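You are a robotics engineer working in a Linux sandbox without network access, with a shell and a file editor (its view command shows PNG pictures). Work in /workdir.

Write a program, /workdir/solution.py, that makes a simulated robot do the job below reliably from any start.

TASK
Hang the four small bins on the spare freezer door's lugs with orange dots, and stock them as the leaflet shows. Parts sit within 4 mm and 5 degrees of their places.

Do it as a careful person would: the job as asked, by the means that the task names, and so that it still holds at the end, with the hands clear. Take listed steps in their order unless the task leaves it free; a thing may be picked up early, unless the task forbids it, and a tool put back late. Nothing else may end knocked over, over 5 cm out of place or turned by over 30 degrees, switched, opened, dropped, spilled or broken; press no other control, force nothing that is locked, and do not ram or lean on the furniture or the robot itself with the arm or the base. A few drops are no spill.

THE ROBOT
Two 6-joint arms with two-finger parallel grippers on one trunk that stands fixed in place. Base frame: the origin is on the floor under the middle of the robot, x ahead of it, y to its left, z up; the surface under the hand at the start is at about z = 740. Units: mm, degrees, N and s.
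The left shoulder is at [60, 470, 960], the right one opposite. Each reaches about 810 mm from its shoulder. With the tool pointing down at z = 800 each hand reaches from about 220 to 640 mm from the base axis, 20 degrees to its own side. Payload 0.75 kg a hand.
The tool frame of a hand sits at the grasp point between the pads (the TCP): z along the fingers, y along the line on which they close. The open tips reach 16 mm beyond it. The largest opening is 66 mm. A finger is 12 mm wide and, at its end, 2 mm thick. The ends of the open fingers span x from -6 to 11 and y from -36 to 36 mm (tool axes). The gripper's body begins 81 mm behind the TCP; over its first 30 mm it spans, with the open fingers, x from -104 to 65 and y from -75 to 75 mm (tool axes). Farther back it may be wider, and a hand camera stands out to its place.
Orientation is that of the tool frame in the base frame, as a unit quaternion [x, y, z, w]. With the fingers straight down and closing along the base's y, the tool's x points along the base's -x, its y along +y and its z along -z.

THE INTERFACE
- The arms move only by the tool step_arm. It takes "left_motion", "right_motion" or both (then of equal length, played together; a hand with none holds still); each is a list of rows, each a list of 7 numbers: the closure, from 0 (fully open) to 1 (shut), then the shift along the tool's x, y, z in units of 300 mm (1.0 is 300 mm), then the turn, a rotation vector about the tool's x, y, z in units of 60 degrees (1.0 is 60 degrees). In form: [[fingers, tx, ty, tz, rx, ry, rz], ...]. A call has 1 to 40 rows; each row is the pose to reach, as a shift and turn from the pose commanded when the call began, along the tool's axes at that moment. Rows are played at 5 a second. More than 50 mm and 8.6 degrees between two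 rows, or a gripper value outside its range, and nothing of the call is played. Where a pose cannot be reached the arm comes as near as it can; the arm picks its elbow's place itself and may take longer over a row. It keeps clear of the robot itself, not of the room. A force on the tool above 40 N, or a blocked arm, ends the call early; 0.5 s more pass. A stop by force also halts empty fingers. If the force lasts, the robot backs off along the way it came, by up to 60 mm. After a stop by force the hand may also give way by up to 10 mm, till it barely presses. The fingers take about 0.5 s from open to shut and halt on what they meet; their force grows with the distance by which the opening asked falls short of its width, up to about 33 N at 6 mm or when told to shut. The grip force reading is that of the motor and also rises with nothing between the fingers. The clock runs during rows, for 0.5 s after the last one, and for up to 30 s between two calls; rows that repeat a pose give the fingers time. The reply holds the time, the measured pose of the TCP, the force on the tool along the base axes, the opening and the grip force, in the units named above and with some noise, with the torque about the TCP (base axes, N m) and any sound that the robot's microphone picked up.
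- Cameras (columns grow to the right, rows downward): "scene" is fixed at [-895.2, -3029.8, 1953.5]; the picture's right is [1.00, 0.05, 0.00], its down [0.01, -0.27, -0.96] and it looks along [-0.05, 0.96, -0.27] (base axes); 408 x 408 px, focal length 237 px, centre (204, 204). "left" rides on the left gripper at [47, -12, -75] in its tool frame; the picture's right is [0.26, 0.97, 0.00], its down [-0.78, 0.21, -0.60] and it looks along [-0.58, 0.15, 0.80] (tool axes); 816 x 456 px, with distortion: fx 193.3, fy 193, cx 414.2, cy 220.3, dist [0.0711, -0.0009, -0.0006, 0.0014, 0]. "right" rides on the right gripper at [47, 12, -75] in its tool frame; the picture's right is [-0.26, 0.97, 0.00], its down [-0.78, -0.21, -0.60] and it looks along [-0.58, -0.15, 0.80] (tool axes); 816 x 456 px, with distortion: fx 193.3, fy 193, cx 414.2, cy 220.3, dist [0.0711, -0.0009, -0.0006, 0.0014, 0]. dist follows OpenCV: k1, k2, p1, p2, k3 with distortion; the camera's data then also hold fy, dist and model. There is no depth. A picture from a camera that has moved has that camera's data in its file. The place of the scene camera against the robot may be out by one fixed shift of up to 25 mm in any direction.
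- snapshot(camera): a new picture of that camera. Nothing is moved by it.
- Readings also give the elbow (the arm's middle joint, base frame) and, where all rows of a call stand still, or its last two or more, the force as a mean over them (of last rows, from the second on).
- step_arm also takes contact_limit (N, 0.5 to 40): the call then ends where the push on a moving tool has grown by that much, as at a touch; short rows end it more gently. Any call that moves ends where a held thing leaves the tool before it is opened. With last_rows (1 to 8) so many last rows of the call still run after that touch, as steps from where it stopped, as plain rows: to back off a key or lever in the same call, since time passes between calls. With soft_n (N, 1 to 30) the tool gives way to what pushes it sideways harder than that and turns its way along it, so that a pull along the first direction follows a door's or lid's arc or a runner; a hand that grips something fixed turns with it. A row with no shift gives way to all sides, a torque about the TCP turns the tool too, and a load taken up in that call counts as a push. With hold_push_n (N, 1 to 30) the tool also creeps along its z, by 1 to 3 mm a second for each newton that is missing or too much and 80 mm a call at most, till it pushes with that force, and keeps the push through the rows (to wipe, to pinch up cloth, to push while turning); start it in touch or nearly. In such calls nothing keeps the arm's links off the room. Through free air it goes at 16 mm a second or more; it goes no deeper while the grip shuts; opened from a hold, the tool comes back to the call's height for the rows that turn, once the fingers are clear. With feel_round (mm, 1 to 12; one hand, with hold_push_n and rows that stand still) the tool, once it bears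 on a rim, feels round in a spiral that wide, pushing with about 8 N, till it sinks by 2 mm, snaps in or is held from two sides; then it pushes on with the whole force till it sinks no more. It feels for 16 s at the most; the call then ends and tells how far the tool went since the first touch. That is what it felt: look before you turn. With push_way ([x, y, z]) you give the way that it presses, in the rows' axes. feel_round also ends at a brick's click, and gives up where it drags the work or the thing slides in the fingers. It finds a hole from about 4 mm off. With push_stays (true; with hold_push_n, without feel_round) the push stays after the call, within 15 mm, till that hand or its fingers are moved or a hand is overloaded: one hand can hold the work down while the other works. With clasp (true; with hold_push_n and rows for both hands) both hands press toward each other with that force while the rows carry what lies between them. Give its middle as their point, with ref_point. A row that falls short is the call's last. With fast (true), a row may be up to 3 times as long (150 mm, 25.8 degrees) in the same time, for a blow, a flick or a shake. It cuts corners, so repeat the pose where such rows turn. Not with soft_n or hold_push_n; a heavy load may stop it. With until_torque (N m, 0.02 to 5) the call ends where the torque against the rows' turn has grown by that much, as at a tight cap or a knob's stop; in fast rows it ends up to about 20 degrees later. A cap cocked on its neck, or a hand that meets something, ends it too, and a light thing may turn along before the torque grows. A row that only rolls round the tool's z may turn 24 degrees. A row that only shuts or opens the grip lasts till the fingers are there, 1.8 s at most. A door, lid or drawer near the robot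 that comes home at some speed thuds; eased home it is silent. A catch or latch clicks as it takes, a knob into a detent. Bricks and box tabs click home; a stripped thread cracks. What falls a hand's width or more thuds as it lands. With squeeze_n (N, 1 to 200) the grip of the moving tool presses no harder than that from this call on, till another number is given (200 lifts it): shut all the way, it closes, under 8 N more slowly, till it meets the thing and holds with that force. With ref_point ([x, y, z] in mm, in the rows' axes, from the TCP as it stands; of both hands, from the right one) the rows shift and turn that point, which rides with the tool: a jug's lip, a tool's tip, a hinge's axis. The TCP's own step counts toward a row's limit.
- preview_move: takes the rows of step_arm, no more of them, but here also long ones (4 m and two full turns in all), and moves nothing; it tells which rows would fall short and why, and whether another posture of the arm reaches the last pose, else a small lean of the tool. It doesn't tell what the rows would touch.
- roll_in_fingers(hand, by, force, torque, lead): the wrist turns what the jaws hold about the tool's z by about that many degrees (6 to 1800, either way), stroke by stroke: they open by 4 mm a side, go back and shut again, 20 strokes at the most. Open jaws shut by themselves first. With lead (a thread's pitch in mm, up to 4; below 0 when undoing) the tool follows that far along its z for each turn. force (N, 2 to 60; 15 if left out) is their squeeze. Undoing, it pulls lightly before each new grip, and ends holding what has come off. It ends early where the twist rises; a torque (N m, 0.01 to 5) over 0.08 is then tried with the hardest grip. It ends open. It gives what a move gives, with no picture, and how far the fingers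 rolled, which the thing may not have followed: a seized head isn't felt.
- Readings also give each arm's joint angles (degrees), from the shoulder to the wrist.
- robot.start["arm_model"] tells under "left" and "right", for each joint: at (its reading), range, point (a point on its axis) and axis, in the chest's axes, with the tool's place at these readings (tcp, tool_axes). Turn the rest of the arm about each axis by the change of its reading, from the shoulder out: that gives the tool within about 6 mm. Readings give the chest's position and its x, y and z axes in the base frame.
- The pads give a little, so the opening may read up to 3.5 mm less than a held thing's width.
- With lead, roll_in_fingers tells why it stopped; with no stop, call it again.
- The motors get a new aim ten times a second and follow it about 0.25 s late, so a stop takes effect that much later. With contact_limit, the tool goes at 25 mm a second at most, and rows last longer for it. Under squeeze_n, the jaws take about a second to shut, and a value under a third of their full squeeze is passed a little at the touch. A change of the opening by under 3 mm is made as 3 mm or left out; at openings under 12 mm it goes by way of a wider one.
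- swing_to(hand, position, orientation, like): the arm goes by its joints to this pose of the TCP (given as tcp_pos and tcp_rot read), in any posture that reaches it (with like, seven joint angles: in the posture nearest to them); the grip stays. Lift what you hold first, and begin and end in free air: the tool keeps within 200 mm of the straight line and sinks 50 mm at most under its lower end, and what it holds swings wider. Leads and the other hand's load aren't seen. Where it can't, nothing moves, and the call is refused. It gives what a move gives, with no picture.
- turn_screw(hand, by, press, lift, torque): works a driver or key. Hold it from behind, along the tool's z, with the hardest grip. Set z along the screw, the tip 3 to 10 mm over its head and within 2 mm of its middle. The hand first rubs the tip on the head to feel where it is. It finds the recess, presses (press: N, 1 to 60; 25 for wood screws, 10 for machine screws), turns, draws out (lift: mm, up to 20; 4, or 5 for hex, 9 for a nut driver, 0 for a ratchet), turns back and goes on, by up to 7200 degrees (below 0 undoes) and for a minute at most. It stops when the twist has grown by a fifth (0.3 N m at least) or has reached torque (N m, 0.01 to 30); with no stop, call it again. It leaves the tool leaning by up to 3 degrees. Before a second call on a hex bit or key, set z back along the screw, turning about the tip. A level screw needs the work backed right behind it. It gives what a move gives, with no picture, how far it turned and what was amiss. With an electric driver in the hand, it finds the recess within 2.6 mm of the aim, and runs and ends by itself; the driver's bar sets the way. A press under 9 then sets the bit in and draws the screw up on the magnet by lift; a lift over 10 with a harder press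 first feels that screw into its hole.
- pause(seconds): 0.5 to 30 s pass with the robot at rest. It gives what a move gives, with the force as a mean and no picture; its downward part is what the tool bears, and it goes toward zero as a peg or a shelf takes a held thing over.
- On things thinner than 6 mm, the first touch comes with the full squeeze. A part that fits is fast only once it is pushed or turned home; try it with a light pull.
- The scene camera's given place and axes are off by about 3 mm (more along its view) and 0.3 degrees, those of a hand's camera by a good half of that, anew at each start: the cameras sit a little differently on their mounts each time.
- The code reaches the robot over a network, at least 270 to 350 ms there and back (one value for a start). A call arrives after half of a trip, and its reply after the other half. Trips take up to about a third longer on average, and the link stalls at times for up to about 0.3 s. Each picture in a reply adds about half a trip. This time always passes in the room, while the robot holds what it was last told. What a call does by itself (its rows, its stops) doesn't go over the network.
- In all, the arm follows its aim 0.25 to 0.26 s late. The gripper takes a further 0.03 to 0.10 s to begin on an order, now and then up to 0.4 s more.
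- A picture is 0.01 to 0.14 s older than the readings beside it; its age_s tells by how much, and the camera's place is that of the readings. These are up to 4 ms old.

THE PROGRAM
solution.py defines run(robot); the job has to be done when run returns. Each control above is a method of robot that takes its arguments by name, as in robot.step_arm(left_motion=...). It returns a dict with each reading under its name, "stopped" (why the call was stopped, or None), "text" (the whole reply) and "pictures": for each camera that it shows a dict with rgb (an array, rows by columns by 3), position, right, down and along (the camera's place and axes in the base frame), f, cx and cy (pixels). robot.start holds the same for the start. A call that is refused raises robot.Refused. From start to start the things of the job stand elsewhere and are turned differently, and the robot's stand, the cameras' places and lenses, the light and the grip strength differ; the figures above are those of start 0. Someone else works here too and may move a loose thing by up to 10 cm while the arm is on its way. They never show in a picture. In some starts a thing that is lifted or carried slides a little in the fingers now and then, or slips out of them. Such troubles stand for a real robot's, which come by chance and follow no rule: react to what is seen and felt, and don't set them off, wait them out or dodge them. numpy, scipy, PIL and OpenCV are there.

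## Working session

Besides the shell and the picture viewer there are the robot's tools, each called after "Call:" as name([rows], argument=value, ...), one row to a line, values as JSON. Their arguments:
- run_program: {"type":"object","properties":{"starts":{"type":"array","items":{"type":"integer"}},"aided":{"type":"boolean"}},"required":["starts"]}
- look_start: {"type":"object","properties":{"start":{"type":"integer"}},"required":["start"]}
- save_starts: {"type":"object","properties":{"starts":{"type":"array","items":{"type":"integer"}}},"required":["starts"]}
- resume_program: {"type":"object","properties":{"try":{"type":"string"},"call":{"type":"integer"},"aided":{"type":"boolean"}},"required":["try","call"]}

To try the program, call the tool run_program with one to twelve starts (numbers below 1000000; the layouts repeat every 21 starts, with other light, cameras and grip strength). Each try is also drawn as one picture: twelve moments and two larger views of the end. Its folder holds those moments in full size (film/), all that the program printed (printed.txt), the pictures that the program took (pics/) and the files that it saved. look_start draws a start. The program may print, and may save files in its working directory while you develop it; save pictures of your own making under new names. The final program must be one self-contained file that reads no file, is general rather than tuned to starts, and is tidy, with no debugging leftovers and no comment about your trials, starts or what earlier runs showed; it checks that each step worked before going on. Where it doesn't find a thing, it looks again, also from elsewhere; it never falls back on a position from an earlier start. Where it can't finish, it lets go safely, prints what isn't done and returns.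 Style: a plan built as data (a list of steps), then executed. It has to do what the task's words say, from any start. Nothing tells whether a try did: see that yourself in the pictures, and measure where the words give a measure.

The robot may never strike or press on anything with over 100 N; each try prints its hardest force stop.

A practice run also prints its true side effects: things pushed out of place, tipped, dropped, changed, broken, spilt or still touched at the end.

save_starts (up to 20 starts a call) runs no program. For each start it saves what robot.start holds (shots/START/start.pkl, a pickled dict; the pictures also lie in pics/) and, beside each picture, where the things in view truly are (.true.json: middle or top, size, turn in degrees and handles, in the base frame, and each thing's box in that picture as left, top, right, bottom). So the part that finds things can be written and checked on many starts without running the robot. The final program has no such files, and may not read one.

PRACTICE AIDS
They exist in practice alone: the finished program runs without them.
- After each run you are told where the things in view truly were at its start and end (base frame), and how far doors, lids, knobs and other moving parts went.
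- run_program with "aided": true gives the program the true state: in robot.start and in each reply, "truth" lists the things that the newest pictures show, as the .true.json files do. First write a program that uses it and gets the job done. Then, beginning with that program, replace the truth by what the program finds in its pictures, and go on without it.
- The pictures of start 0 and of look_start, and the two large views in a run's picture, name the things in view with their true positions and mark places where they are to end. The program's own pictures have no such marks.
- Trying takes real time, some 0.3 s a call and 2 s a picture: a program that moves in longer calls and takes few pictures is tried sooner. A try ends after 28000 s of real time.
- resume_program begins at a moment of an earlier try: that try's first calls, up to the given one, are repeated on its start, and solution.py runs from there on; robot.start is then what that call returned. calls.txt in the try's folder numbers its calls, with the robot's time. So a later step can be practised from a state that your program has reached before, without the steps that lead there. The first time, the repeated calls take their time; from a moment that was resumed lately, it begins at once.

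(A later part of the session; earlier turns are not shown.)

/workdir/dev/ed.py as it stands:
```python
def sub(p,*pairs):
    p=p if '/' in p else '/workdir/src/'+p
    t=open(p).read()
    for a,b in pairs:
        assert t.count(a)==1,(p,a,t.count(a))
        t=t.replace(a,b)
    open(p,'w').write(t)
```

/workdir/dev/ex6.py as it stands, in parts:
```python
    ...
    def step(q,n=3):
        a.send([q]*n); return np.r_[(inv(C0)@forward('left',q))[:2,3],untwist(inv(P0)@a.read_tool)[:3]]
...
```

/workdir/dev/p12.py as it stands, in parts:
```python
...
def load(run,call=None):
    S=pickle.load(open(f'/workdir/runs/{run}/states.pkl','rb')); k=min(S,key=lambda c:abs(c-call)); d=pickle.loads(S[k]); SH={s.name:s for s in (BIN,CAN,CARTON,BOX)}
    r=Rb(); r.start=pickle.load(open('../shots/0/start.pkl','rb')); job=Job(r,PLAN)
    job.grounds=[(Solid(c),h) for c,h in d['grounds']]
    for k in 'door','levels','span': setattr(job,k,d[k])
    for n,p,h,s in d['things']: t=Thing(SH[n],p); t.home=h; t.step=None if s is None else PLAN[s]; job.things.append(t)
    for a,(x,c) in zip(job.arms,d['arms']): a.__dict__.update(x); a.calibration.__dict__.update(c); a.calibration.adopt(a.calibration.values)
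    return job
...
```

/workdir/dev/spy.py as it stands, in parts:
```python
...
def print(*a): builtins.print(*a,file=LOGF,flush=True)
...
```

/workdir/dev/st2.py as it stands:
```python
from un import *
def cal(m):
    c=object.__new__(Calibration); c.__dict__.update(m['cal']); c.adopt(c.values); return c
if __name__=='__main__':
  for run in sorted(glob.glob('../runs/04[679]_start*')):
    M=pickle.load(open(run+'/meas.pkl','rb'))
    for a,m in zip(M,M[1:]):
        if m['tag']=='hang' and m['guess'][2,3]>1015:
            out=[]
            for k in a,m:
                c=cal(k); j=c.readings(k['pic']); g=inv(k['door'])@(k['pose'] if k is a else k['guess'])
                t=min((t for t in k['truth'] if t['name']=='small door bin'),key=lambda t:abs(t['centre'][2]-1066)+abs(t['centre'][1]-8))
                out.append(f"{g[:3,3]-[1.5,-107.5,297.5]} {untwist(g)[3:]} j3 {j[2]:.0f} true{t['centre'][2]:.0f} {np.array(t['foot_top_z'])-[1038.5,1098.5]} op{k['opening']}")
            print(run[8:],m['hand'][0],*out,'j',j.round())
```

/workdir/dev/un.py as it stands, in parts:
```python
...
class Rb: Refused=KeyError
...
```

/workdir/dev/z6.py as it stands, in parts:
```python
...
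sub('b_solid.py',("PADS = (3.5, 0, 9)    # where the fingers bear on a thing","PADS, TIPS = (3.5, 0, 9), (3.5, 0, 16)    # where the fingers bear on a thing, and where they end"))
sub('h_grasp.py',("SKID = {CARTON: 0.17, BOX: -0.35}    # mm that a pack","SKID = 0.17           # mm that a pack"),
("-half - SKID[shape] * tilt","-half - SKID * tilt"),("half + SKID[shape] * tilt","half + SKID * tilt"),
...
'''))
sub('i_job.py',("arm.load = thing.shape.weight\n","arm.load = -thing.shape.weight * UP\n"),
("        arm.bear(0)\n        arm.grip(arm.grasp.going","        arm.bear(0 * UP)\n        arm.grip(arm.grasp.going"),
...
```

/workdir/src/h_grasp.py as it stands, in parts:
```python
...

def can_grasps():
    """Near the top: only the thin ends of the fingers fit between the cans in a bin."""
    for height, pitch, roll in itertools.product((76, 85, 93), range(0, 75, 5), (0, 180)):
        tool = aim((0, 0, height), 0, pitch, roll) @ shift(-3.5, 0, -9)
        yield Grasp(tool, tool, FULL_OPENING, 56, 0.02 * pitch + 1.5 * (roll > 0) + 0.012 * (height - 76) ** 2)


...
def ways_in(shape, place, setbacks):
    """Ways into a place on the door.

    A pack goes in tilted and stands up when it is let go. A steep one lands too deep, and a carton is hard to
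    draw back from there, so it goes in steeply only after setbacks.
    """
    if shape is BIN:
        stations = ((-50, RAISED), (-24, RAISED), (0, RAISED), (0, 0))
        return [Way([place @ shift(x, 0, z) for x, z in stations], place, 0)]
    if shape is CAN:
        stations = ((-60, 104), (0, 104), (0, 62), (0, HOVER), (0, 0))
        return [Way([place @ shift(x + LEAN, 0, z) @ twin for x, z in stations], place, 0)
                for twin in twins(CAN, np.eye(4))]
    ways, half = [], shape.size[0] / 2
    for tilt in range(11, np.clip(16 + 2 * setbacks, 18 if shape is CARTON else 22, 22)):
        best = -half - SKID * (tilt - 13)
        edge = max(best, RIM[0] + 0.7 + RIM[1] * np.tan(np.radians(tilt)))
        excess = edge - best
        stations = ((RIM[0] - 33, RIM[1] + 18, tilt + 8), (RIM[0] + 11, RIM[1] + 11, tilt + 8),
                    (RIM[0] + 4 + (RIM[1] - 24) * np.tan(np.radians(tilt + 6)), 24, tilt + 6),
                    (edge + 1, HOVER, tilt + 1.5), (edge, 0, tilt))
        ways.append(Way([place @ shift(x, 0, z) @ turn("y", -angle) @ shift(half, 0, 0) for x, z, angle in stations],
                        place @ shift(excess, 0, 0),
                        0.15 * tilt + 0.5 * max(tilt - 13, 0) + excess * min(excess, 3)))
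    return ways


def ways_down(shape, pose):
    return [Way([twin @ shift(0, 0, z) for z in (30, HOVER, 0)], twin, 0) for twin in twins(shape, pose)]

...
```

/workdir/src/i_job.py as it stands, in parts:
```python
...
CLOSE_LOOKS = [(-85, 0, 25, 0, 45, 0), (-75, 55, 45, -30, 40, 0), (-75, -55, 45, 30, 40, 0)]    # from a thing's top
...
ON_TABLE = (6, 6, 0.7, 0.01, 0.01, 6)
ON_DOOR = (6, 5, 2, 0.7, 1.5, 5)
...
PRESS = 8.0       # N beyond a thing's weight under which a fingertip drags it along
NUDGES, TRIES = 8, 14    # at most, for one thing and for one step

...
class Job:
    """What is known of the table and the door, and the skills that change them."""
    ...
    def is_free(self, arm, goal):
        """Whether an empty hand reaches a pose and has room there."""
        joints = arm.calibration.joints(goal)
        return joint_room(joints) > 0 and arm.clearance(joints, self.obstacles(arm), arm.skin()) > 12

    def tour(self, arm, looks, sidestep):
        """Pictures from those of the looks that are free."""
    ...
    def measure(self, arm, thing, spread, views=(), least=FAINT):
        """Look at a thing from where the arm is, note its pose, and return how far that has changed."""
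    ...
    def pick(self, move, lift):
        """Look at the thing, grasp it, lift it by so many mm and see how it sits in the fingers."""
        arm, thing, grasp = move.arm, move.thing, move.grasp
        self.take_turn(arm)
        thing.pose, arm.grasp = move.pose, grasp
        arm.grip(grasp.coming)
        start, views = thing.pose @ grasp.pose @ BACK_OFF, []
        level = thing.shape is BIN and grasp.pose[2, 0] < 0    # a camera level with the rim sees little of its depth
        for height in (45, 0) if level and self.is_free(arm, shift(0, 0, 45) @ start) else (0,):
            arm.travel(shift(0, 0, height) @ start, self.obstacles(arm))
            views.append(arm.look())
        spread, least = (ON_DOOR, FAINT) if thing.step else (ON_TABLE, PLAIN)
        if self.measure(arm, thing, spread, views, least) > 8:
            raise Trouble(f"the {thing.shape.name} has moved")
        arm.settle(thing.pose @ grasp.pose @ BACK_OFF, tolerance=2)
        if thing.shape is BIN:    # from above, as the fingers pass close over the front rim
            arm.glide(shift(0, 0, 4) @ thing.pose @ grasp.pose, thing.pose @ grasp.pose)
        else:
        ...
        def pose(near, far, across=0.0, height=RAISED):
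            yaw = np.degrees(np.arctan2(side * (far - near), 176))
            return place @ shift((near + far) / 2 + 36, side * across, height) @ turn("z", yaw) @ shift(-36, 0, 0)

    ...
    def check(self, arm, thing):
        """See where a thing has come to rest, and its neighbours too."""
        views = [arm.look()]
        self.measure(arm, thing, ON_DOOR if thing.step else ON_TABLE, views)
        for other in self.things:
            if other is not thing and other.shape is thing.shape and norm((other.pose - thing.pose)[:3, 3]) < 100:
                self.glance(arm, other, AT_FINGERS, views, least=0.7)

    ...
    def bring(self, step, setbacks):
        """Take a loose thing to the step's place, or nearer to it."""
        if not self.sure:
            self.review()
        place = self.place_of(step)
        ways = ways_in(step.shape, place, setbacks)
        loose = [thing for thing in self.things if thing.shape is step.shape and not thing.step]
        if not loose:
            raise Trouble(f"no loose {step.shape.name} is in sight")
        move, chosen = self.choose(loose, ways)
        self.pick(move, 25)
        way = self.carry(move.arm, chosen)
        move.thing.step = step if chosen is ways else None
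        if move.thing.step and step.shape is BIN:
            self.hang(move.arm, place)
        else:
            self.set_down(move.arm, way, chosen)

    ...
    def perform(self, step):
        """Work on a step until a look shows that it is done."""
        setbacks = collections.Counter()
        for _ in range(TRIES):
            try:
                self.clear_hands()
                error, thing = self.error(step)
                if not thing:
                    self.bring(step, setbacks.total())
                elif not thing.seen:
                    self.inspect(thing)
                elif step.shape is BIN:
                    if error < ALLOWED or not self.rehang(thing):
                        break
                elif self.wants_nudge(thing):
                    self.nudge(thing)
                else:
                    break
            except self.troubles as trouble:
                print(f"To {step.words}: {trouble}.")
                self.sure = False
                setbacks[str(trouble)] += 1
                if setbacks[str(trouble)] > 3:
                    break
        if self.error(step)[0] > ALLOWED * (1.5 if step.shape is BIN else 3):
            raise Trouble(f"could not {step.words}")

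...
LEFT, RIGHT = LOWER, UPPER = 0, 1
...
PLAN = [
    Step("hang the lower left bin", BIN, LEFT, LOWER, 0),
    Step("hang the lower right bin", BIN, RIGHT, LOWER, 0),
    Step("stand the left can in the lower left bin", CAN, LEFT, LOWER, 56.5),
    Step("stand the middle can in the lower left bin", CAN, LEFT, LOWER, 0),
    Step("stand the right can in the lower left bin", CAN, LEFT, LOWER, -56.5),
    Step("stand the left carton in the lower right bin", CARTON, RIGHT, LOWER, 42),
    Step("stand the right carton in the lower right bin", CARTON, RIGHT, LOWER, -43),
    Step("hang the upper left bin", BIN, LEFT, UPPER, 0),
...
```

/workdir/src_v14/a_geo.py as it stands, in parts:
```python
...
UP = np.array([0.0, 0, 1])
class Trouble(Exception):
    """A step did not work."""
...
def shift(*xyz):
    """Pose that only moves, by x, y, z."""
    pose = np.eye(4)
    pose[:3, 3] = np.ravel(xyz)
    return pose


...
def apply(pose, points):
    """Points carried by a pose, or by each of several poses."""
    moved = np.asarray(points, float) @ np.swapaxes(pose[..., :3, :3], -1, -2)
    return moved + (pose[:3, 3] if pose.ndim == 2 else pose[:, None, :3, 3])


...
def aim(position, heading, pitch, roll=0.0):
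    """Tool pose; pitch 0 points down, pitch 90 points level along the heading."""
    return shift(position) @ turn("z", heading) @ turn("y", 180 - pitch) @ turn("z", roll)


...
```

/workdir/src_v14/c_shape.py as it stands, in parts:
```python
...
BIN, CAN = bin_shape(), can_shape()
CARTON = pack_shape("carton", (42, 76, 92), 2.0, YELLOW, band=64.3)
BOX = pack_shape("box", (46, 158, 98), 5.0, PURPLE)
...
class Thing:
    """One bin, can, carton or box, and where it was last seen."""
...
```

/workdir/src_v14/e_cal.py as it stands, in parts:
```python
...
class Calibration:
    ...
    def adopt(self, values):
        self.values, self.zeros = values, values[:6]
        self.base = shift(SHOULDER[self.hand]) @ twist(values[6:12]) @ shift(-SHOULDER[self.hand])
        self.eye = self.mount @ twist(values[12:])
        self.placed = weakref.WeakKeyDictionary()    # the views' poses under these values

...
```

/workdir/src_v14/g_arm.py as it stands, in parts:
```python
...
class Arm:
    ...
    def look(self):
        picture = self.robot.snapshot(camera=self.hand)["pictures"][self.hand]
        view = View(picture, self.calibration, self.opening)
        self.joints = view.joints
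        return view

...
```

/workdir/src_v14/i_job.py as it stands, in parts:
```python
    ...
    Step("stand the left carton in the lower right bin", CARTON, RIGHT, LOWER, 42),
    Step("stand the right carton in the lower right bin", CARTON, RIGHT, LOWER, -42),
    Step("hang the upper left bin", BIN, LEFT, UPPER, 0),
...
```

View /workdir/pics/m.png

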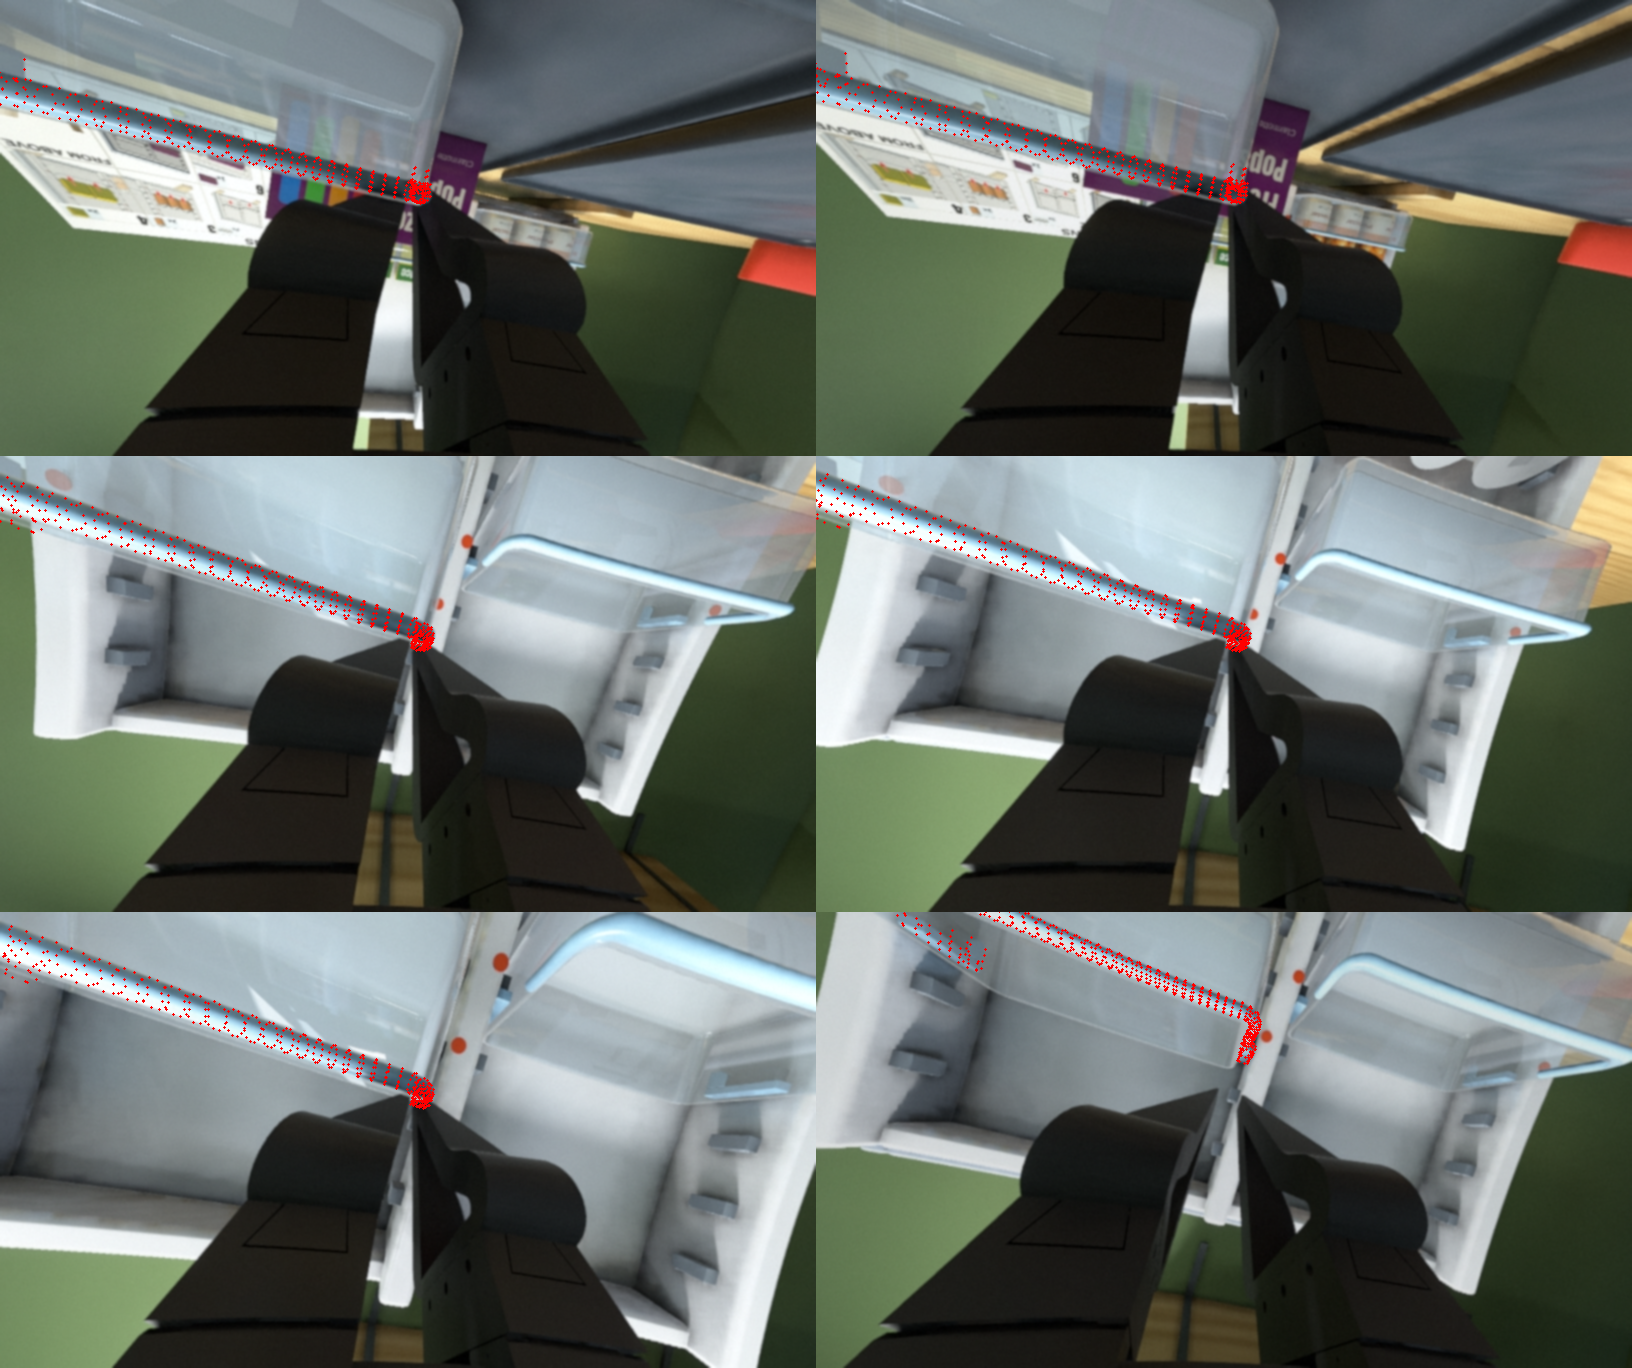

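```bash
cd /workdir/dev; for f in ../runs/0{46,47,49,54}*/log.txt; do awk -v f=$(basename $(dirname $f)) '/^  move/{mv=$0} / (carry|pick|hang) true.* op2\.[0-9] d([3-9]|[0-9][0-9])\./{print f, substr(mv,index(mv,"z[")); print; c=3; next} c>0 && / true/{print; c--}' $f; done | sed 's/ c-*0\.[0-9]*//; s/ dyaw/ dy/; s/  */ /g' | cut -c1-130
```

```text
046_start10 z[ 0.6 0. -0.8] x[0.8 0. 0.6]
 628 hang true[ 621. 271. 1020.] yaw0 tilt1/3 err[0.9 0.2 2.7] dy-0.1 tilt3.2 e0.78 n53 op2.2 d3.6
 641 check true[ 627. 272. 1002.] yaw0 tilt2/3 err[ 0.1 -0.5 -0.8] dy0.1 tilt1.4 e0.78 n128 op12.2 d1.6
046_start13 z[ 0.6 0. -0.8] x[0.8 0. 0.6]
 101 hang true[623. 222. 844.] yaw0 tilt1/2 err[1.7 0.3 1.7] dy-0.2 tilt4.4 e0.75 n65 op2.6 d4.1
 111 check true[628. 221. 822.] yaw0 tilt1/1 err[-0.1 0.6 -0.7] dy-0.3 tilt0.9 e0.81 n128 op12.6 d1.6
 114 pick true[397. 239. 774.] yaw0 tilt0/0 err[ 0.2 0.6 -0.5] dy-0.1 tilt0.0 e0.86 n140 op24.5 d1.0
 118 pick true[397. 239. 774.] yaw0 tilt0/0 err[-0.3 0.6 -0.6] dy0.4 tilt0.2 e0.79 n95 op2.4 d0.5
046_start13 z[ 0.6 0. -0.8] x[-0.8 0. -0.6]
 502 carry true[439. 238. 796.] yaw21 tilt5/9 err[0.7 1.1 1.2] dy-0.8 tilt3.0 e0.75 n127 op2.6 d8.8
 504 carry true[437. 235. 804.] yaw20 tilt2/3 err[ 0.2 0.2 -0.7] dy-0.3 tilt2.1 e0.86 n128 op2.6 d2.3
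 510 check true[438. 238. 774.] yaw21 tilt0/0 err[ 0.2 0.1 -0.2] dy-0.1 tilt0.0 e0.75 n167 op18.5 d1.1
 513 pick true[438. 238. 774.] yaw21 tilt0/0 err[ 0.4 0.4 -0.6] dy-0.3 tilt0.0 e0.86 n138 op24.5 d0.6
046_start18 z[ 0.8 0. -0.5] x[-0.5 0. -0.8]
 509 carry true[ 578. 13. 1059.] yaw1 tilt4/9 err[ 3.8 -0. 5.7] dy-0.5 tilt5.1 e0.74 n56 op2.2 d5.1
 511 clear_hands true[ 578. 12. 1060.] yaw0 tilt4/9 err[3.7 0.5 5.5] dy0.3 tilt5.4 e0.78 n54 op2.2 d0.3
 523 check true[408. -77. 774.] yaw0 tilt0/0 err[-0.8 -0.4 -0.2] dy0.5 tilt0.0 e0.81 n132 op18.3 d2.5
 546 pick true[408. -77. 774.] yaw0 tilt0/0 err[-0.5 -0.2 -0.2] dy0.4 tilt0.0 e0.77 n211 op23.9 d1.3
046_start2 z[ 0.6 0. -0.8] x[0.8 0. 0.6]
 99 carry true[575. 8. 880.] yaw1 tilt4/8 err[0.2 0.3 0.5] dy-0.1 tilt3.6 e0.81 n99 op2.3 d4.4
 101 carry true[577. 8. 887.] yaw0 tilt1/3 err[-0.1 0.5 0. ] dy-0.2 tilt0.1 e0.77 n99 op2.3 d0.2
046_start2 z[ 0.6 0. -0.8] x[0.8 0. 0.6]
 106 hang true[619. 8. 882.] yaw-1 tilt5/7 err[0.1 0.9 2.4] dy0.5 tilt4.5 e0.71 n92 op2.3 d5.4
 117 check true[628. 7. 869.] yaw0 tilt1/3 err[ 1.1 0.1 -1. ] dy0.1 tilt0.8 e0.78 n128 op12.5 d3.1
 121 pick true[399. 35. 793.] yaw-20 tilt0/0 err[-0.7 -0.3 0.6] dy0.0 tilt0.0 e0.90 n93 op66.0 d0.9
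 123 pick true[399. 35. 793.] yaw-20 tilt0/0 err[-0.7 -0.4 0.6] dy0.0 tilt0.0 e0.87 n52 op66.0 d0.2
046_start2 z[ 0.9 0. -0.5] x[-0.5 0. -0.9]
 569 carry true[ 577. 10. 1068.] yaw0 tilt1/3 err[2.3 1. 0.7] dy0.5 tilt2.2 e0.74 n61 op2.3 d3.2
 571 carry true[ 577. 7. 1064.] yaw0 tilt2/4 err[1.7 0.8 0.7] dy0.3 tilt0.5 e0.76 n61 op2.3 d0.3
 577 hang true[ 620. 8. 1068.] yaw0 tilt2/3 err[1.5 0.9 0.9] dy0.0 tilt0.1 e0.73 n61 op2.3 d0.3
 586 check true[ 628. 8. 1047.] yaw0 tilt1/1 err[-2.2 0.3 -0.2] dy1.4 tilt0.6 e0.77 n117 op12.3 d1.9
047_start21 z[ 0.6 0. -0.8] x[0.8 0. 0.6]
 127 carry true[572. 7. 882.] yaw-1 tilt5/8 err[0.4 1.7 0.2] dy0.8 tilt4.5 e0.79 n90 op2.5 d4.0
 129 carry true[576. 4. 886.] yaw-1 tilt1/3 err[-0.4 2.1 0.7] dy0.3 tilt0.1 e0.76 n90 op2.5 d0.1
 134 hang true[621. 8. 886.] yaw0 tilt1/4 err[-0.1 2.3 1.4] dy-0.1 tilt0.8 e0.73 n80 op2.5 d0.5
 147 check true[628. 8. 867.] yaw0 tilt0/0 err[ 0.8 1.7 -0.2] dy-0.1 tilt0.9 e0.82 n120 op12.4 d1.7
047_start23 z[ 0.3 0. -0.9] x[0.9 0. 0.3]
 560 pick true[507. 449. 800.] yaw0 tilt1/3 err[-3. -1.2 -5.5] dy1.5 tilt3.4 e0.67 n54 op2.2 d4.1
 563 carry true[472. 239. 811.] yaw18 tilt2/9 err[-2.7 -2.2 -6.1] dy2.0 tilt1.0 e0.74 n53 op2.2 d0.9
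 571 check true[467. 241. 774.] yaw18 tilt0/0 err[-0.3 0.1 -0.5] dy0.5 tilt0.0 e0.86 n116 op18.3 d2.8
 574 pick true[467. 241. 774.] yaw18 tilt0/0 err[ 0.3 0.2 -0.9] dy0.2 tilt0.0 e0.89 n142 op24.4 d0.7
047_start23 z[ 0.6 0. -0.8] x[0.8 0. 0.6]
 589 hang true[ 621. 224. 1019.] yaw0 tilt3/5 err[-0.1 0.7 1.1] dy-0.1 tilt2.3 e0.76 n90 op2.2 d3.1
 597 check true[ 628. 221. 1002.] yaw0 tilt0/0 err[ 0.4 0.1 -1.8] dy-0.0 tilt0.3 e0.80 n129 op15.4 d2.3
 600 pick true[397. 451. 774.] yaw0 tilt0/0 err[-0.2 0.2 -0.2] dy0.2 tilt0.0 e0.78 n109 op24.4 d0.9
 606 pick true[397. 451. 774.] yaw0 tilt0/0 err[ 0.3 0.7 -0.4] dy0.3 tilt0.1 e0.70 n50 op2.2 d0.6
047_start24 z[ 0.6 0. -0.8] x[0.8 0. 0.6]
 74 hang true[624. 222. 845.] yaw0 tilt1/2 err[ 1.2 -0.7 2.2] dy-0.1 tilt5.0 e0.64 n42 op2.2 d4.8
 82 check true[627. 223. 822.] yaw0 tilt2/3 err[ 0. -0.3 -0.5] dy0.1 tilt1.2 e0.62 n133 op12.3 d1.2
 85 pick true[397. 239. 774.] yaw0 tilt0/0 err[ 1.2 -0.1 -0.6] dy-0.0 tilt0.0 e0.87 n140 op24.3 d1.6
 93 pick true[397. 240. 774.] yaw0 tilt0/0 err[ 0.6 -0.9 -0.5] dy0.5 tilt0.2 e0.80 n97 op2.2 d0.7
047_start25 z[ 0.3 0. -1. ] x[1. 0. 0.3]
 569 carry true[470. 238. 806.] yaw19 tilt1/3 err[-1.4 0.3 -1.8] dy2.2 tilt4.9 e0.68 n53 op2.2 d4.8
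 571 carry true[468. 239. 809.] yaw18 tilt6/16 err[-1. -0.2 -2.7] dy2.7 tilt2.2 e0.76 n55 op2.2 d2.0
 580 check true[472. 238. 774.] yaw17 tilt0/0 err[-0.3 -0.3 -1.1] dy0.3 tilt0.0 e0.69 n106 op18.3 d4.7
 586 pick true[472. 238. 774.] yaw17 tilt0/0 err[ 0.1 0. -0.7] dy0.1 tilt0.0 e0.77 n193 op24.4 d0.7
047_start25 z[ 0.8 0. -0.5] x[-0.5 0. -0.8]
 595 carry true[ 579. 8. 1060.] yaw0 tilt1/1 err[0.8 0.6 2.9] dy0.2 tilt3.6 e0.76 n50 op2.2 d4.1
 597 carry true[ 577. 9. 1065.] yaw0 tilt4/6 err[0.3 0.5 1. ] dy0.2 tilt1.7 e0.78 n50 op2.2 d1.8
047_start25 z[ 0.8 0. -0.5] x[-0.5 0. -0.8]
 602 hang true[ 613. 11. 1061.] yaw-6 tilt9/17 err[ 8. -0. 5.1] dy4.2 tilt2.8 e0.81 n40 op2.7 d4.6
 615 check true[ 617. 13. 1042.] yaw-7 tilt6/20 err[0.8 0.3 0.8] dy-1.8 tilt5.4 e0.55 n76 op12.3 d11.1
 621 pick true[ 617. 13. 1042.] yaw-7 tilt6/20 err[ 1.2 -1. 0.4] dy-1.9 tilt6.4 e0.68 n186 op12.0 d1.4
 625 pick true[ 617. 13. 1042.] yaw-7 tilt6/20 err[ 2.4 -1. 0.5] dy-2.4 tilt6.6 e0.70 n51 op2.4 d1.2
047_start26 z[ 0.3 0. -1. ] x[1. 0. 0.3]
 510 carry true[466. 240. 802.] yaw19 tilt4/7 err[-2.2 -3.2 -4.9] dy1.9 tilt4.4 e0.69 n56 op2.4 d8.2
 512 carry true[470. 240. 811.] yaw18 tilt4/13 err[-2.5 -2.1 -5.7] dy2.4 tilt1.0 e0.81 n54 op2.4 d0.8
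 521 check true[470. 240. 774.] yaw18 tilt0/0 err[-0.2 -0.9 -0.5] dy-0.1 tilt0.0 e0.83 n118 op18.4 d3.0
 527 pick true[470. 240. 774.] yaw18 tilt0/0 err[ 0.1 -0.2 -0.6] dy-0.3 tilt0.0 e0.73 n182 op24.3 d0.7
047_start27 z[ 0.3 0. -0.9] x[0.9 0. 0.3]
 393 carry true[438. 238. 807.] yaw19 tilt1/5 err[-0.4 -0.1 -2.5] dy1.1 tilt2.8 e0.71 n62 op2.3 d3.0
 395 carry true[440. 239. 807.] yaw19 tilt4/12 err[-0.3 -0.1 -2.7] dy1.6 tilt2.0 e0.77 n64 op2.3 d2.1
 403 check true[438. 236. 774.] yaw19 tilt0/0 err[ 1. 0. -0.3] dy0.0 tilt0.0 e0.82 n125 op18.3 d2.7
 406 pick true[438. 236. 774.] yaw19 tilt0/0 err[ 1.1 0.7 -0.3] dy-0.2 tilt0.0 e0.88 n144 op24.3 d0.7
047_start27 z[ 0.3 0. -1. ] x[1. 0. 0.3]
 470 pick true[397. 450. 798.] yaw0 tilt1/3 err[-1.5 -0.2 -2. ] dy2.1 tilt4.9 e0.65 n64 op2.2 d4.4
047_start27 z[ 0.3 0. -1. ] x[1. 0. 0.3]
 473 carry true[441. 241. 806.] yaw18 tilt4/15 err[-1.5 -0.5 -1.1] dy2.5 tilt2.9 e0.74 n66 op2.3 d3.0
 486 check true[442. 237. 774.] yaw17 tilt0/0 err[ 0.8 0.6 -0.1] dy0.2 tilt0.0 e0.79 n116 op18.3 d4.5
 492 pick true[442. 237. 774.] yaw17 tilt0/0 err[ 0.8 -0.1 -0.9] dy-0.0 tilt0.0 e0.75 n201 op24.3 d1.0
 501 pick true[440. 235. 774.] yaw15 tilt0/0 err[ 1.6 1.9 -1.2] dy1.5 tilt0.1 e0.67 n55 op2.3 d1.2
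047_start28 z[ 0.3 0. -1. ] x[1. 0. 0.3]
 436 carry true[430. 248. 803.] yaw19 tilt3/5 err[-0.2 1.4 -0.4] dy-0.2 tilt5.8 e0.88 n52 op2.5 d5.4
 438 carry true[431. 250. 805.] yaw20 tilt3/4 err[-0.5 1.5 0.3] dy-0.0 tilt1.7 e0.64 n51 op2.5 d1.4
 444 check true[431. 250. 774.] yaw20 tilt0/0 err[-0.3 0.5 -0.2] dy0.5 tilt0.0 e0.87 n108 op18.4 d1.1
 447 pick true[431. 250. 774.] yaw20 tilt0/0 err[ 0.3 0.7 -0.3] dy0.2 tilt0.0 e0.88 n139 op24.4 d0.6
047_start28 z[ 0.3 0. -0.9] x[0.9 0. 0.3]
 486 pick true[499. 439. 798.] yaw0 tilt1/4 err[-1.6 -0.2 -3.3] dy2.3 tilt5.0 e0.67 n56 op2.5 d4.0
 489 carry true[474. 251. 806.] yaw18 tilt4/13 err[-1.5 -0.9 -3.7] dy1.7 tilt0.7 e0.79 n58 op2.5 d0.9
 495 check true[480. 250. 774.] yaw17 tilt0/0 err[-0.6 0.2 -0.3] dy-0.1 tilt0.0 e0.81 n109 op18.4 d6.3
 501 pick true[480. 250. 774.] yaw17 tilt0/0 err[-0.3 0. -0.4] dy-0.1 tilt0.0 e0.78 n194 op24.4 d0.4
047_start31 z[ 0.7 0. -0.7] x[0.7 0. 0.7]
 555 carry true[ 576. 61. 1062.] yaw0 tilt4/8 err[-0.2 1. 0.6] dy-0.0 tilt4.2 e0.78 n91 op2.2 d6.2
 557 carry true[ 577. 57. 1068.] yaw-1 tilt1/4 err[-0.1 0.8 0.5] dy0.6 tilt0.2 e0.78 n91 op2.2 d0.1
 565 hang true[ 622. 59. 1064.] yaw0 tilt1/2 err[0.2 1. 1. ] dy-0.2 tilt0.6 e0.79 n80 op2.2 d0.3
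 572 check true[ 628. 57. 1047.] yaw0 tilt0/0 err[ 1.1 0.1 -1.2] dy-0.2 tilt0.8 e0.85 n129 op12.3 d2.4
049_start32 z[ 0.3 0. -0.9] x[0.9 0. 0.3]
 410 carry true[465. 240. 801.] yaw19 tilt5/12 err[-2.7 -3.3 -5.6] dy1.8 tilt8.1 e0.90 n66 op2.3 d11.1
 412 carry true[470. 241. 811.] yaw19 tilt6/20 err[-2.2 -2.3 -6.9] dy1.2 tilt0.1 e0.87 n67 op2.3 d0.6
 421 check true[470. 243. 774.] yaw19 tilt0/0 err[ 0.3 -0.2 -0.6] dy0.3 tilt0.0 e0.84 n135 op18.2 d5.4
 424 pick true[470. 243. 774.] yaw19 tilt0/0 err[ 0.8 -0.5 -1.1] dy0.1 tilt0.0 e0.85 n134 op24.2 d0.7
049_start32 z[ 0.3 0. -1. ] x[1. 0. 0.3]
 461 carry true[469. 239. 805.] yaw19 tilt2/3 err[-0.8 -0.6 -0.8] dy2.1 tilt5.2 e0.62 n58 op2.3 d4.9
 463 carry true[468. 240. 807.] yaw19 tilt7/15 err[-1.1 -0.6 -1.3] dy1.5 tilt0.9 e0.56 n59 op2.3 d0.7
 471 check true[469. 239. 774.] yaw17 tilt0/0 err[-0.3 -0.4 -0.5] dy0.5 tilt0.0 e0.77 n109 op18.4 d2.5
 477 pick true[469. 239. 774.] yaw17 tilt0/0 err[ 0.5 -0. -0.7] dy-0.2 tilt0.0 e0.75 n194 op24.4 d0.9
049_start34 z[ 0.3 0. -1. ] x[1. 0. 0.3]
 497 carry true[438. 241. 806.] yaw19 tilt3/4 err[1.2 0.8 1. ] dy-1.0 tilt5.9 e0.78 n53 op2.4 d6.0
049_start34 z[ 0.3 0. -1. ] x[1. 0. 0.3]
 499 carry true[440. 236. 806.] yaw20 tilt3/9 err[0.5 1.1 1.8] dy0.8 tilt4.2 e0.63 n54 op2.4 d4.0
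049_start34 z[ 0.3 0. -1. ] x[1. 0. 0.3]
 501 carry true[436. 240. 803.] yaw20 tilt1/4 err[1.2 0.2 1.1] dy-0.2 tilt3.6 e0.69 n53 op2.4 d3.7
 504 clear_hands true[439. 237. 819.] yaw20 tilt1/5 err[0.9 1. 2.6] dy-0.5 tilt2.7 e0.76 n53 op2.4 d0.9
 511 check true[438. 237. 774.] yaw21 tilt0/0 err[ 0.5 -1.1 0. ] dy0.1 tilt0.0 e0.82 n112 op18.4 d2.6
 535 pick true[438. 237. 774.] yaw21 tilt0/0 err[-0.3 0.2 -0.6] dy-0.6 tilt0.0 e0.67 n185 op24.0 d1.7
049_start39 z[ 0.3 0. -1. ] x[1. 0. 0.3]
 634 pick true[395. 451. 797.] yaw0 tilt1/4 err[-0.1 0.1 -1. ] dy1.9 tilt5.8 e0.59 n58 op2.4 d5.9
049_start39 z[ 0.3 0. -1. ] x[1. 0. 0.3]
 637 carry true[439. 237. 807.] yaw18 tilt6/8 err[0.9 1.1 0.7] dy-0.9 tilt9.9 e0.84 n53 op2.4 d10.1
 639 carry true[439. 236. 805.] yaw21 tilt4/10 err[0.5 1.3 1.5] dy-1.2 tilt0.3 e0.70 n53 op2.4 d1.0
 645 check true[437. 238. 774.] yaw21 tilt0/0 err[0.1 0.3 0.2] dy0.2 tilt0.0 e0.84 n114 op18.4 d1.9
 651 pick true[437. 238. 774.] yaw21 tilt0/0 err[ 0. -0.5 -0.5] dy-0.1 tilt0.0 e0.75 n199 op24.4 d1.1
049_start43 z[ 0.3 0. -1. ] x[1. 0. 0.3]
 468 pick true[398. 449. 797.] yaw1 tilt2/6 err[0.8 0.1 0. ] dy-0.5 tilt2.9 e0.68 n50 op2.3 d3.2
 471 carry true[425. 262. 804.] yaw20 tilt2/3 err[ 0.2 -0.2 -0.2] dy-0.7 tilt2.8 e0.76 n48 op2.3 d2.7
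 477 check true[424. 263. 774.] yaw21 tilt0/0 err[-0. -1. -0.5] dy-0.2 tilt0.0 e0.82 n112 op18.2 d1.9
 480 pick true[424. 263. 774.] yaw21 tilt0/0 err[ 0.4 -0.9 -0.9] dy-0.3 tilt0.0 e0.83 n140 op24.2 d0.6
049_start43 z[ 0.9 0. -0.5] x[-0.5 0. -0.9]
 537 carry true[ 578. 9. 1062.] yaw0 tilt1/4 err[ 2.5 -0.2 3.8] dy-0.3 tilt4.2 e0.64 n52 op2.3 d4.1
 539 clear_hands true[ 578. 9. 1063.] yaw0 tilt1/5 err[ 1.6 -0.2 3.1] dy-0.6 tilt4.1 e0.77 n49 op2.3 d0.8
 546 check true[415. -63. 774.] yaw0 tilt0/0 err[ 0.6 0.5 -0.5] dy0.7 tilt0.0 e0.78 n118 op18.2 d1.3
 570 pick true[415. -63. 774.] yaw0 tilt0/0 err[ 0.5 0.5 -0.7] dy0.5 tilt0.0 e0.70 n178 op23.9 d1.1
049_start45 z[ 0.6 0. -0.8] x[0.8 0. 0.6]
 65 pick true[505. 236. 801.] yaw0 tilt1/4 err[-2.4 -0.2 -2.7] dy-0.5 tilt4.4 e0.75 n65 op2.4 d4.4
 68 carry true[579. 223. 846.] yaw0 tilt5/8 err[-1.6 0.4 -2.8] dy-0.1 tilt1.3 e0.79 n64 op2.4 d1.3
 79 hang true[622. 224. 842.] yaw0 tilt3/4 err[-1.5 0.4 -3.1] dy-0.0 tilt0.3 e0.77 n66 op2.4 d1.0
 91 check true[627. 224. 822.] yaw0 tilt2/3 err[ 0.1 0.2 -1.1] dy-0.0 tilt1.7 e0.84 n139 op12.2 d1.7
049_start45 z[ 0.3 0. -0.9] x[0.9 0. 0.3]
 389 pick true[504. 449. 797.] yaw0 tilt1/5 err[-2.3 -1.5 -5.3] dy1.9 tilt4.8 e0.63 n63 op2.4 d5.0
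 392 carry true[442. 241. 810.] yaw18 tilt4/13 err[-3.2 -1.7 -6.7] dy2.3 tilt0.9 e0.80 n64 op2.4 d1.5
 398 check true[442. 240. 774.] yaw18 tilt0/0 err[ 0. 0.1 -1. ] dy-0.1 tilt0.0 e0.86 n128 op18.4 d3.7
 401 pick true[442. 240. 774.] yaw18 tilt0/0 err[ 0.4 0.5 -1.1] dy-0.4 tilt0.0 e0.86 n142 op24.5 d0.5
049_start46 z[ 0.3 0. -0.9] x[0.9 0. 0.3]
 432 pick true[507. 451. 800.] yaw0 tilt1/2 err[-3.5 -1.4 -5.3] dy1.8 tilt3.8 e0.67 n58 op2.2 d4.7
 435 carry true[440. 240. 809.] yaw18 tilt4/13 err[-2.5 -1.5 -6.3] dy2.1 tilt0.6 e0.74 n61 op2.3 d1.3
 447 check true[442. 241. 774.] yaw18 tilt0/0 err[-0.4 0.3 -0.8] dy-0.1 tilt0.0 e0.87 n129 op18.2 d4.4
 450 pick true[442. 241. 774.] yaw18 tilt0/0 err[-0.2 0.2 -0.6] dy-0.3 tilt0.0 e0.83 n138 op24.2 d0.2
049_start46 z[ 0.3 0. -1. ] x[1. 0. 0.3]
 488 carry true[440. 236. 799.] yaw20 tilt3/5 err[0.7 1.7 1.6] dy-1.1 tilt5.9 e0.67 n55 op2.3 d6.0
 490 carry true[438. 238. 804.] yaw21 tilt3/7 err[0.4 1.7 1.4] dy-1.0 tilt1.0 e0.64 n54 op2.3 d0.9
 496 check true[438. 236. 774.] yaw21 tilt0/0 err[ 0.4 0.6 -0.5] dy-0.2 tilt0.0 e0.86 n124 op18.2 d2.1
 502 pick true[438. 236. 774.] yaw21 tilt0/0 err[-0. 0.4 -0.7] dy-0.1 tilt0.0 e0.78 n197 op24.2 d0.6
049_start47 z[ 0.6 0. -0.8] x[0.8 0. 0.6]
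 108 hang true[619. 8. 883.] yaw-1 tilt3/5 err[-0. 1.1 1.7] dy0.5 tilt3.2 e0.79 n97 op2.2 d3.8
 115 check true[628. 8. 867.] yaw0 tilt0/0 err[ 0.9 -0.1 -1.2] dy-0.2 tilt0.7 e0.80 n133 op12.2 d1.5
 119 pick true[399. 35. 793.] yaw-20 tilt0/0 err[-0.6 0.2 0.6] dy0.0 tilt0.0 e0.91 n93 op66.0 d1.0
 122 pick true[399. 35. 793.] yaw-20 tilt0/0 err[-1. 0.2 0.4] dy0.0 tilt0.1 e0.87 n49 op66.0 d0.4
049_start47 z[ 0.3 0. -0.9] x[0.9 0. 0.3]
 551 pick true[503. 451. 796.] yaw0 tilt1/2 err[-2.7 -1.3 -5.1] dy1.7 tilt3.5 e0.65 n55 op2.2 d3.9
 554 carry true[469. 241. 812.] yaw18 tilt3/11 err[-2.8 -1.6 -6.6] dy2.3 tilt0.7 e0.83 n57 op2.2 d1.2
 560 check true[467. 243. 774.] yaw18 tilt0/0 err[-0.6 0.4 -1. ] dy0.4 tilt0.0 e0.88 n118 op18.4 d5.2
 563 pick true[467. 243. 774.] yaw18 tilt0/0 err[-0.4 0.4 -0.5] dy0.1 tilt0.0 e0.89 n140 op24.4 d0.5
054_start20 z[ 0.3 0. -0.9] x[0.9 0. 0.3]
 482 carry true[468. 238. 809.] yaw19 tilt1/4 err[-1.3 -0.4 -3.2] dy2.1 tilt6.7 e0.84 n58 op2.2 d6.6
 484 carry true[468. 240. 808.] yaw18 tilt8/20 err[-0.8 -0.5 -3.4] dy2.3 tilt1.4 e0.86 n59 op2.2 d1.5
 495 check true[472. 237. 774.] yaw17 tilt0/0 err[ 0. 1.3 -0.4] dy-0.1 tilt0.0 e0.82 n110 op18.3 d5.4
 498 pick true[472. 237. 774.] yaw17 tilt0/0 err[ 0.7 1.7 -0.2] dy-0.5 tilt0.0 e0.88 n137 op24.3 d0.9
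054_start20 z[ 0.3 0. -1. ] x[1. 0. 0.3]
 557 carry true[467. 237. 807.] yaw19 tilt1/2 err[-0.7 0.3 -2.3] dy2.8 tilt8.0 e0.79 n59 op2.2 d7.9
 559 carry true[469. 239. 806.] yaw18 tilt7/17 err[-1. 0. -1.6] dy2.8 tilt2.3 e0.70 n60 op2.2 d2.0
 568 check true[469. 237. 774.] yaw16 tilt0/0 err[-0.2 1. 0.1] dy0.5 tilt0.0 e0.76 n111 op18.3 d3.5
 574 pick true[469. 237. 774.] yaw16 tilt0/0 err[ 0.6 0.9 -0.6] dy0.0 tilt0.0 e0.76 n190 op24.3 d1.0
054_start22 z[ 0.6 0. -0.8] x[0.8 0. 0.6]
 77 hang true[624. 222. 843.] yaw0 tilt1/3 err[1.7 0.4 0.7] dy-0.2 tilt5.1 e0.67 n52 op2.3 d5.1
 90 check true[627. 223. 822.] yaw0 tilt2/3 err[-0.5 0.6 -2.1] dy-0.0 tilt1.5 e0.74 n121 op12.2 d1.5
 93 pick true[397. 239. 774.] yaw0 tilt0/0 err[-0.4 0.5 -1.2] dy-0.1 tilt0.0 e0.85 n138 op24.4 d1.7
 97 pick true[397. 238. 774.] yaw0 tilt0/0 err[-0.2 1.1 -1.2] dy-0.2 tilt0.1 e0.78 n87 op2.3 d0.4
054_start24 z[ 0.3 0. -0.9] x[0.9 0. 0.3]
 520 pick true[504. 451. 799.] yaw0 tilt0/2 err[-0.1 0. -2.1] dy2.2 tilt5.1 e0.59 n49 op2.3 d4.6
 523 carry true[498. 238. 808.] yaw-2 tilt4/13 err[-2. -0.2 -2.8] dy2.3 tilt3.1 e0.65 n51 op2.3 d2.8
 530 check true[496. 240. 774.] yaw-3 tilt0/0 err[-0.5 -0.1 -0.8] dy0.4 tilt0.0 e0.83 n116 op18.3 d2.6
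 533 pick true[496. 240. 774.] yaw-3 tilt0/0 err[ 0. 0.1 -0.8] dy0.1 tilt0.0 e0.78 n133 op24.3 d0.5
054_start24 z[ 0.6 0. -0.8] x[0.8 0. 0.6]
 540 pick true[498. 238. 801.] yaw-3 tilt1/1 err[-1.2 0.7 -1.3] dy0.4 tilt3.2 e0.61 n52 op2.2 d3.5
 543 carry true[ 578. 222. 1021.] yaw0 tilt3/9 err[-1.1 1. -0.6] dy-0.0 tilt0.4 e0.64 n52 op2.2 d0.7
 553 hang true[ 603. 223. 1022.] yaw1 tilt3/7 err[-1.3 1.7 0.4] dy-0.5 tilt0.4 e0.67 n52 op2.2 d0.7
 556 hang true[ 624. 222. 1023.] yaw0 tilt2/6 err[-1.3 2. -0.6] dy0.3 tilt0.4 e0.57 n52 op2.2 d0.4
054_start25 z[ 0.3 0. -1. ] x[1. 0. 0.3]
 532 pick true[394. 450. 796.] yaw0 tilt1/5 err[-0.7 -0.8 -0.7] dy2.6 tilt7.0 e0.59 n53 op2.2 d6.8
 535 carry true[469. 239. 806.] yaw18 tilt7/15 err[-1.5 -0.4 -1.8] dy2.0 tilt1.2 e0.72 n54 op2.2 d1.1
 541 check true[467. 239. 774.] yaw17 tilt0/0 err[-0. -0.2 -0.2] dy0.8 tilt0.0 e0.64 n103 op18.3 d2.2
 547 pick true[467. 239. 774.] yaw17 tilt0/0 err[-0.4 0.5 -0.3] dy0.5 tilt0.0 e0.75 n190 op24.4 d0.8
054_start49 z[ 0.3 0. -0.9] x[0.9 0. 0.3]
 419 carry true[490. 225. 809.] yaw-1 tilt1/4 err[-2.6 -0.5 -4.3] dy2.9 tilt7.6 e0.67 n66 op2.3 d7.2
 421 carry true[489. 227. 810.] yaw-3 tilt9/25 err[-3.4 0. -4.7] dy3.0 tilt0.4 e0.77 n68 op2.3 d0.6
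 430 check true[492. 226. 774.] yaw-3 tilt0/0 err[-0.3 0.7 0. ] dy-0.0 tilt0.0 e0.82 n128 op18.3 d5.0
 433 pick true[492. 226. 774.] yaw-3 tilt0/0 err[-0.1 0.5 -0.1] dy-0.2 tilt0.0 e0.82 n144 op24.4 d0.4
054_start50 z[ 0.6 0. -0.8] x[0.8 0. 0.6]
 94 carry true[575. 7. 881.] yaw0 tilt3/6 err[-0.7 1.2 1.1] dy0.7 tilt2.5 e0.79 n96 op2.2 d3.2
 96 carry true[577. 5. 890.] yaw-1 tilt1/5 err[-0.6 1.9 1. ] dy0.7 tilt0.4 e0.80 n96 op2.2 d0.2
 102 hang true[602. 8. 884.] yaw-1 tilt1/5 err[-0.6 2. 0.4] dy0.6 tilt0.4 e0.78 n95 op2.2 d0.2
 106 hang true[624. 8. 887.] yaw0 tilt1/4 err[-1.1 2.3 0.2] dy0.3 tilt0.4 e0.73 n84 op2.2 d0.6
054_start50 z[ 0.9 0. -0.5] x[-0.5 0. -0.9]
 586 carry true[ 575. 9. 1062.] yaw-1 tilt2/7 err[4.7 0.8 3.9] dy1.5 tilt6.9 e0.70 n66 op2.2 d6.6
 588 carry true[ 573. 9. 1064.] yaw-2 tilt7/9 err[3.7 0.3 4.4] dy1.6 tilt0.2 e0.72 n59 op2.2 d1.3
 592 hang true[ 597. 9. 1060.] yaw-2 tilt7/11 err[3.2 0.2 4.2] dy1.6 tilt0.6 e0.69 n61 op2.2 d0.8
 596 hang true[ 619. 9. 1065.] yaw-1 tilt7/10 err[4.5 0.5 4.2] dy1.4 tilt1.0 e0.72 n60 op2.2 d1.0
054_start50 z[ 0.9 0. -0.5] x[-0.5 0. -0.9]
 622 pick true[ 621. 8. 1062.] yaw-2 tilt4/15 err[ 1.2 0.3 -2.4] dy1.1 tilt3.8 e0.74 n52 op2.2 d3.0
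 628 hang true[ 598. 7. 1068.] yaw0 tilt2/6 err[ 1.8 0.5 -2.8] dy0.3 tilt0.8 e0.76 n52 op2.2 d1.4
 631 hang true[ 621. 7. 1069.] yaw0 tilt3/5 err[ 0.4 0.5 -3.4] dy0.4 tilt0.5 e0.72 n53 op2.2 d0.4
 639 check true[ 627. 10. 1052.] yaw0 tilt2/3 err[-1.4 -0.4 -0.3] dy-1.4 tilt2.3 e0.73 n117 op12.3 d6.1
```

```bash
cd /workdir/dev; python3 - <<'E'
from ed import sub
sub('h_grasp.py',
("def can_grasps():",'''def edge_on(shape, grasp):
    """Whether the hand's camera is level with a bin's rim, and so sees little of its depth and pitch."""
    return shape is BIN and grasp.pose[2, 0] < 0


def can_grasps():'''))
sub('i_job.py',
("""        level = thing.shape is BIN and grasp.pose[2, 0] < 0    # a camera level with the rim sees little of its depth
        for height in (45, 0) if level and self.is_free(arm, shift(0, 0, 45) @ start) else (0,):
""","""        for height in (45, 0) if edge_on(thing.shape, grasp) and self.is_free(arm, shift(0, 0, 45) @ start) else (0,):
"""),
("""                return way
        raise Trouble(f"the {arm.held.shape.name} keeps sliding in the fingers")
""","""                return way
            if edge_on(arm.held.shape, arm.grasp):
                break
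        raise Trouble(f"the {arm.held.shape.name} slides in the fingers")
"""),
("""        views = [arm.look()]
        self.measure(arm, thing, ON_DOOR if thing.step else ON_TABLE, views)
""","""        views, top = [arm.look()], apply(thing.pose, thing.shape.size * UP)
        if thing.step and thing.shape is CAN and views[0].pose[2, 3] < top[2] + 30:    # its lid tells its place best
            views = self.tour(arm, CLOSE_LOOKS, top) or views
        self.measure(arm, thing, ON_DOOR if thing.step else ON_TABLE, views)
"""),
("""        ways = ways_in(step.shape, place, setbacks)
""","""        outward = np.sign(step.across) * (step.shape is CARTON)    # no finger fits between cartons to part them
        ways = ways_in(step.shape, place @ shift(0, outward, 0), setbacks)
"""),
("CARTON, RIGHT, LOWER, -43)","CARTON, RIGHT, LOWER, -42)"),
("NUDGES, TRIES = 8, 14 ","NUDGES, TRIES = 8, 18 "),
("setbacks[str(trouble)] > 3","setbacks[str(trouble)] > 5"))
E
cat > t54.py <<'E'
from un import *
from st2 import cal
# are the close looks free for the cans?
for run in '054_start49','054_start52','054_start20','054_start22':
    ST=pickle.load(open(f'../runs/{run}/states.pkl','rb')); d=pickle.loads(ST[sorted(ST)[4]])
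    r=Rb(); r.start=pickle.load(open('/workdir/shots/0/start.pkl','rb')); job=Job(r,PLAN); SH={s.name:s for s in (BIN,CAN,CARTON,BOX)}
    for k in 'door','levels','span': setattr(job,k,d[k])
    for n,p,h,s in d['things']: t=Thing(SH[n],p); t.step=None if s is None else PLAN[s]; job.things.append(t)
    for a,(x,c) in zip(job.arms,d['arms']): a.__dict__.update(x); a.calibration.__dict__.update(c); a.calibration.adopt(a.calibration.values)
    for t in job.things:
        if t.step and t.shape is CAN:
            top=apply(t.pose,t.shape.size*UP); print(run,top,[job.is_free(job.arms[0],aim(np.add(l[:3],top),*l[3:])) for l in CLOSE_LOOKS])
E
python3 t54.py; awk 'length>120' ../src/*.py
```

```text
054_start49 [626.  162.6 893. ] [np.True_, np.True_, np.True_]
054_start49 [625.3 220.4 894. ] [np.True_, np.True_, np.True_]
054_start49 [625.  276.8 894. ] [np.True_, np.True_, np.True_]
054_start52 [626.9 276.4 893.2] [np.True_, np.True_, np.True_]
054_start52 [625.4 334.  894. ] [np.True_, np.True_, np.True_]
054_start52 [625.1 219.8 892.3] [np.True_, np.True_, np.True_]
054_start20 [625.7 153.3 892.9] [np.True_, np.True_, np.True_]
054_start20 [626.4 209.8 893. ] [np.True_, np.True_, np.True_]
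054_start20 [626.6 266.9 894. ] [np.True_, np.True_, np.True_]
054_start22 [624.8 177.4 893.5] [np.True_, np.True_, np.True_]
054_start22 [626.7 233.6 894. ] [np.True_, np.True_, np.True_]
054_start22 [626.9 289.6 894. ] [np.True_, np.True_, np.True_]
```

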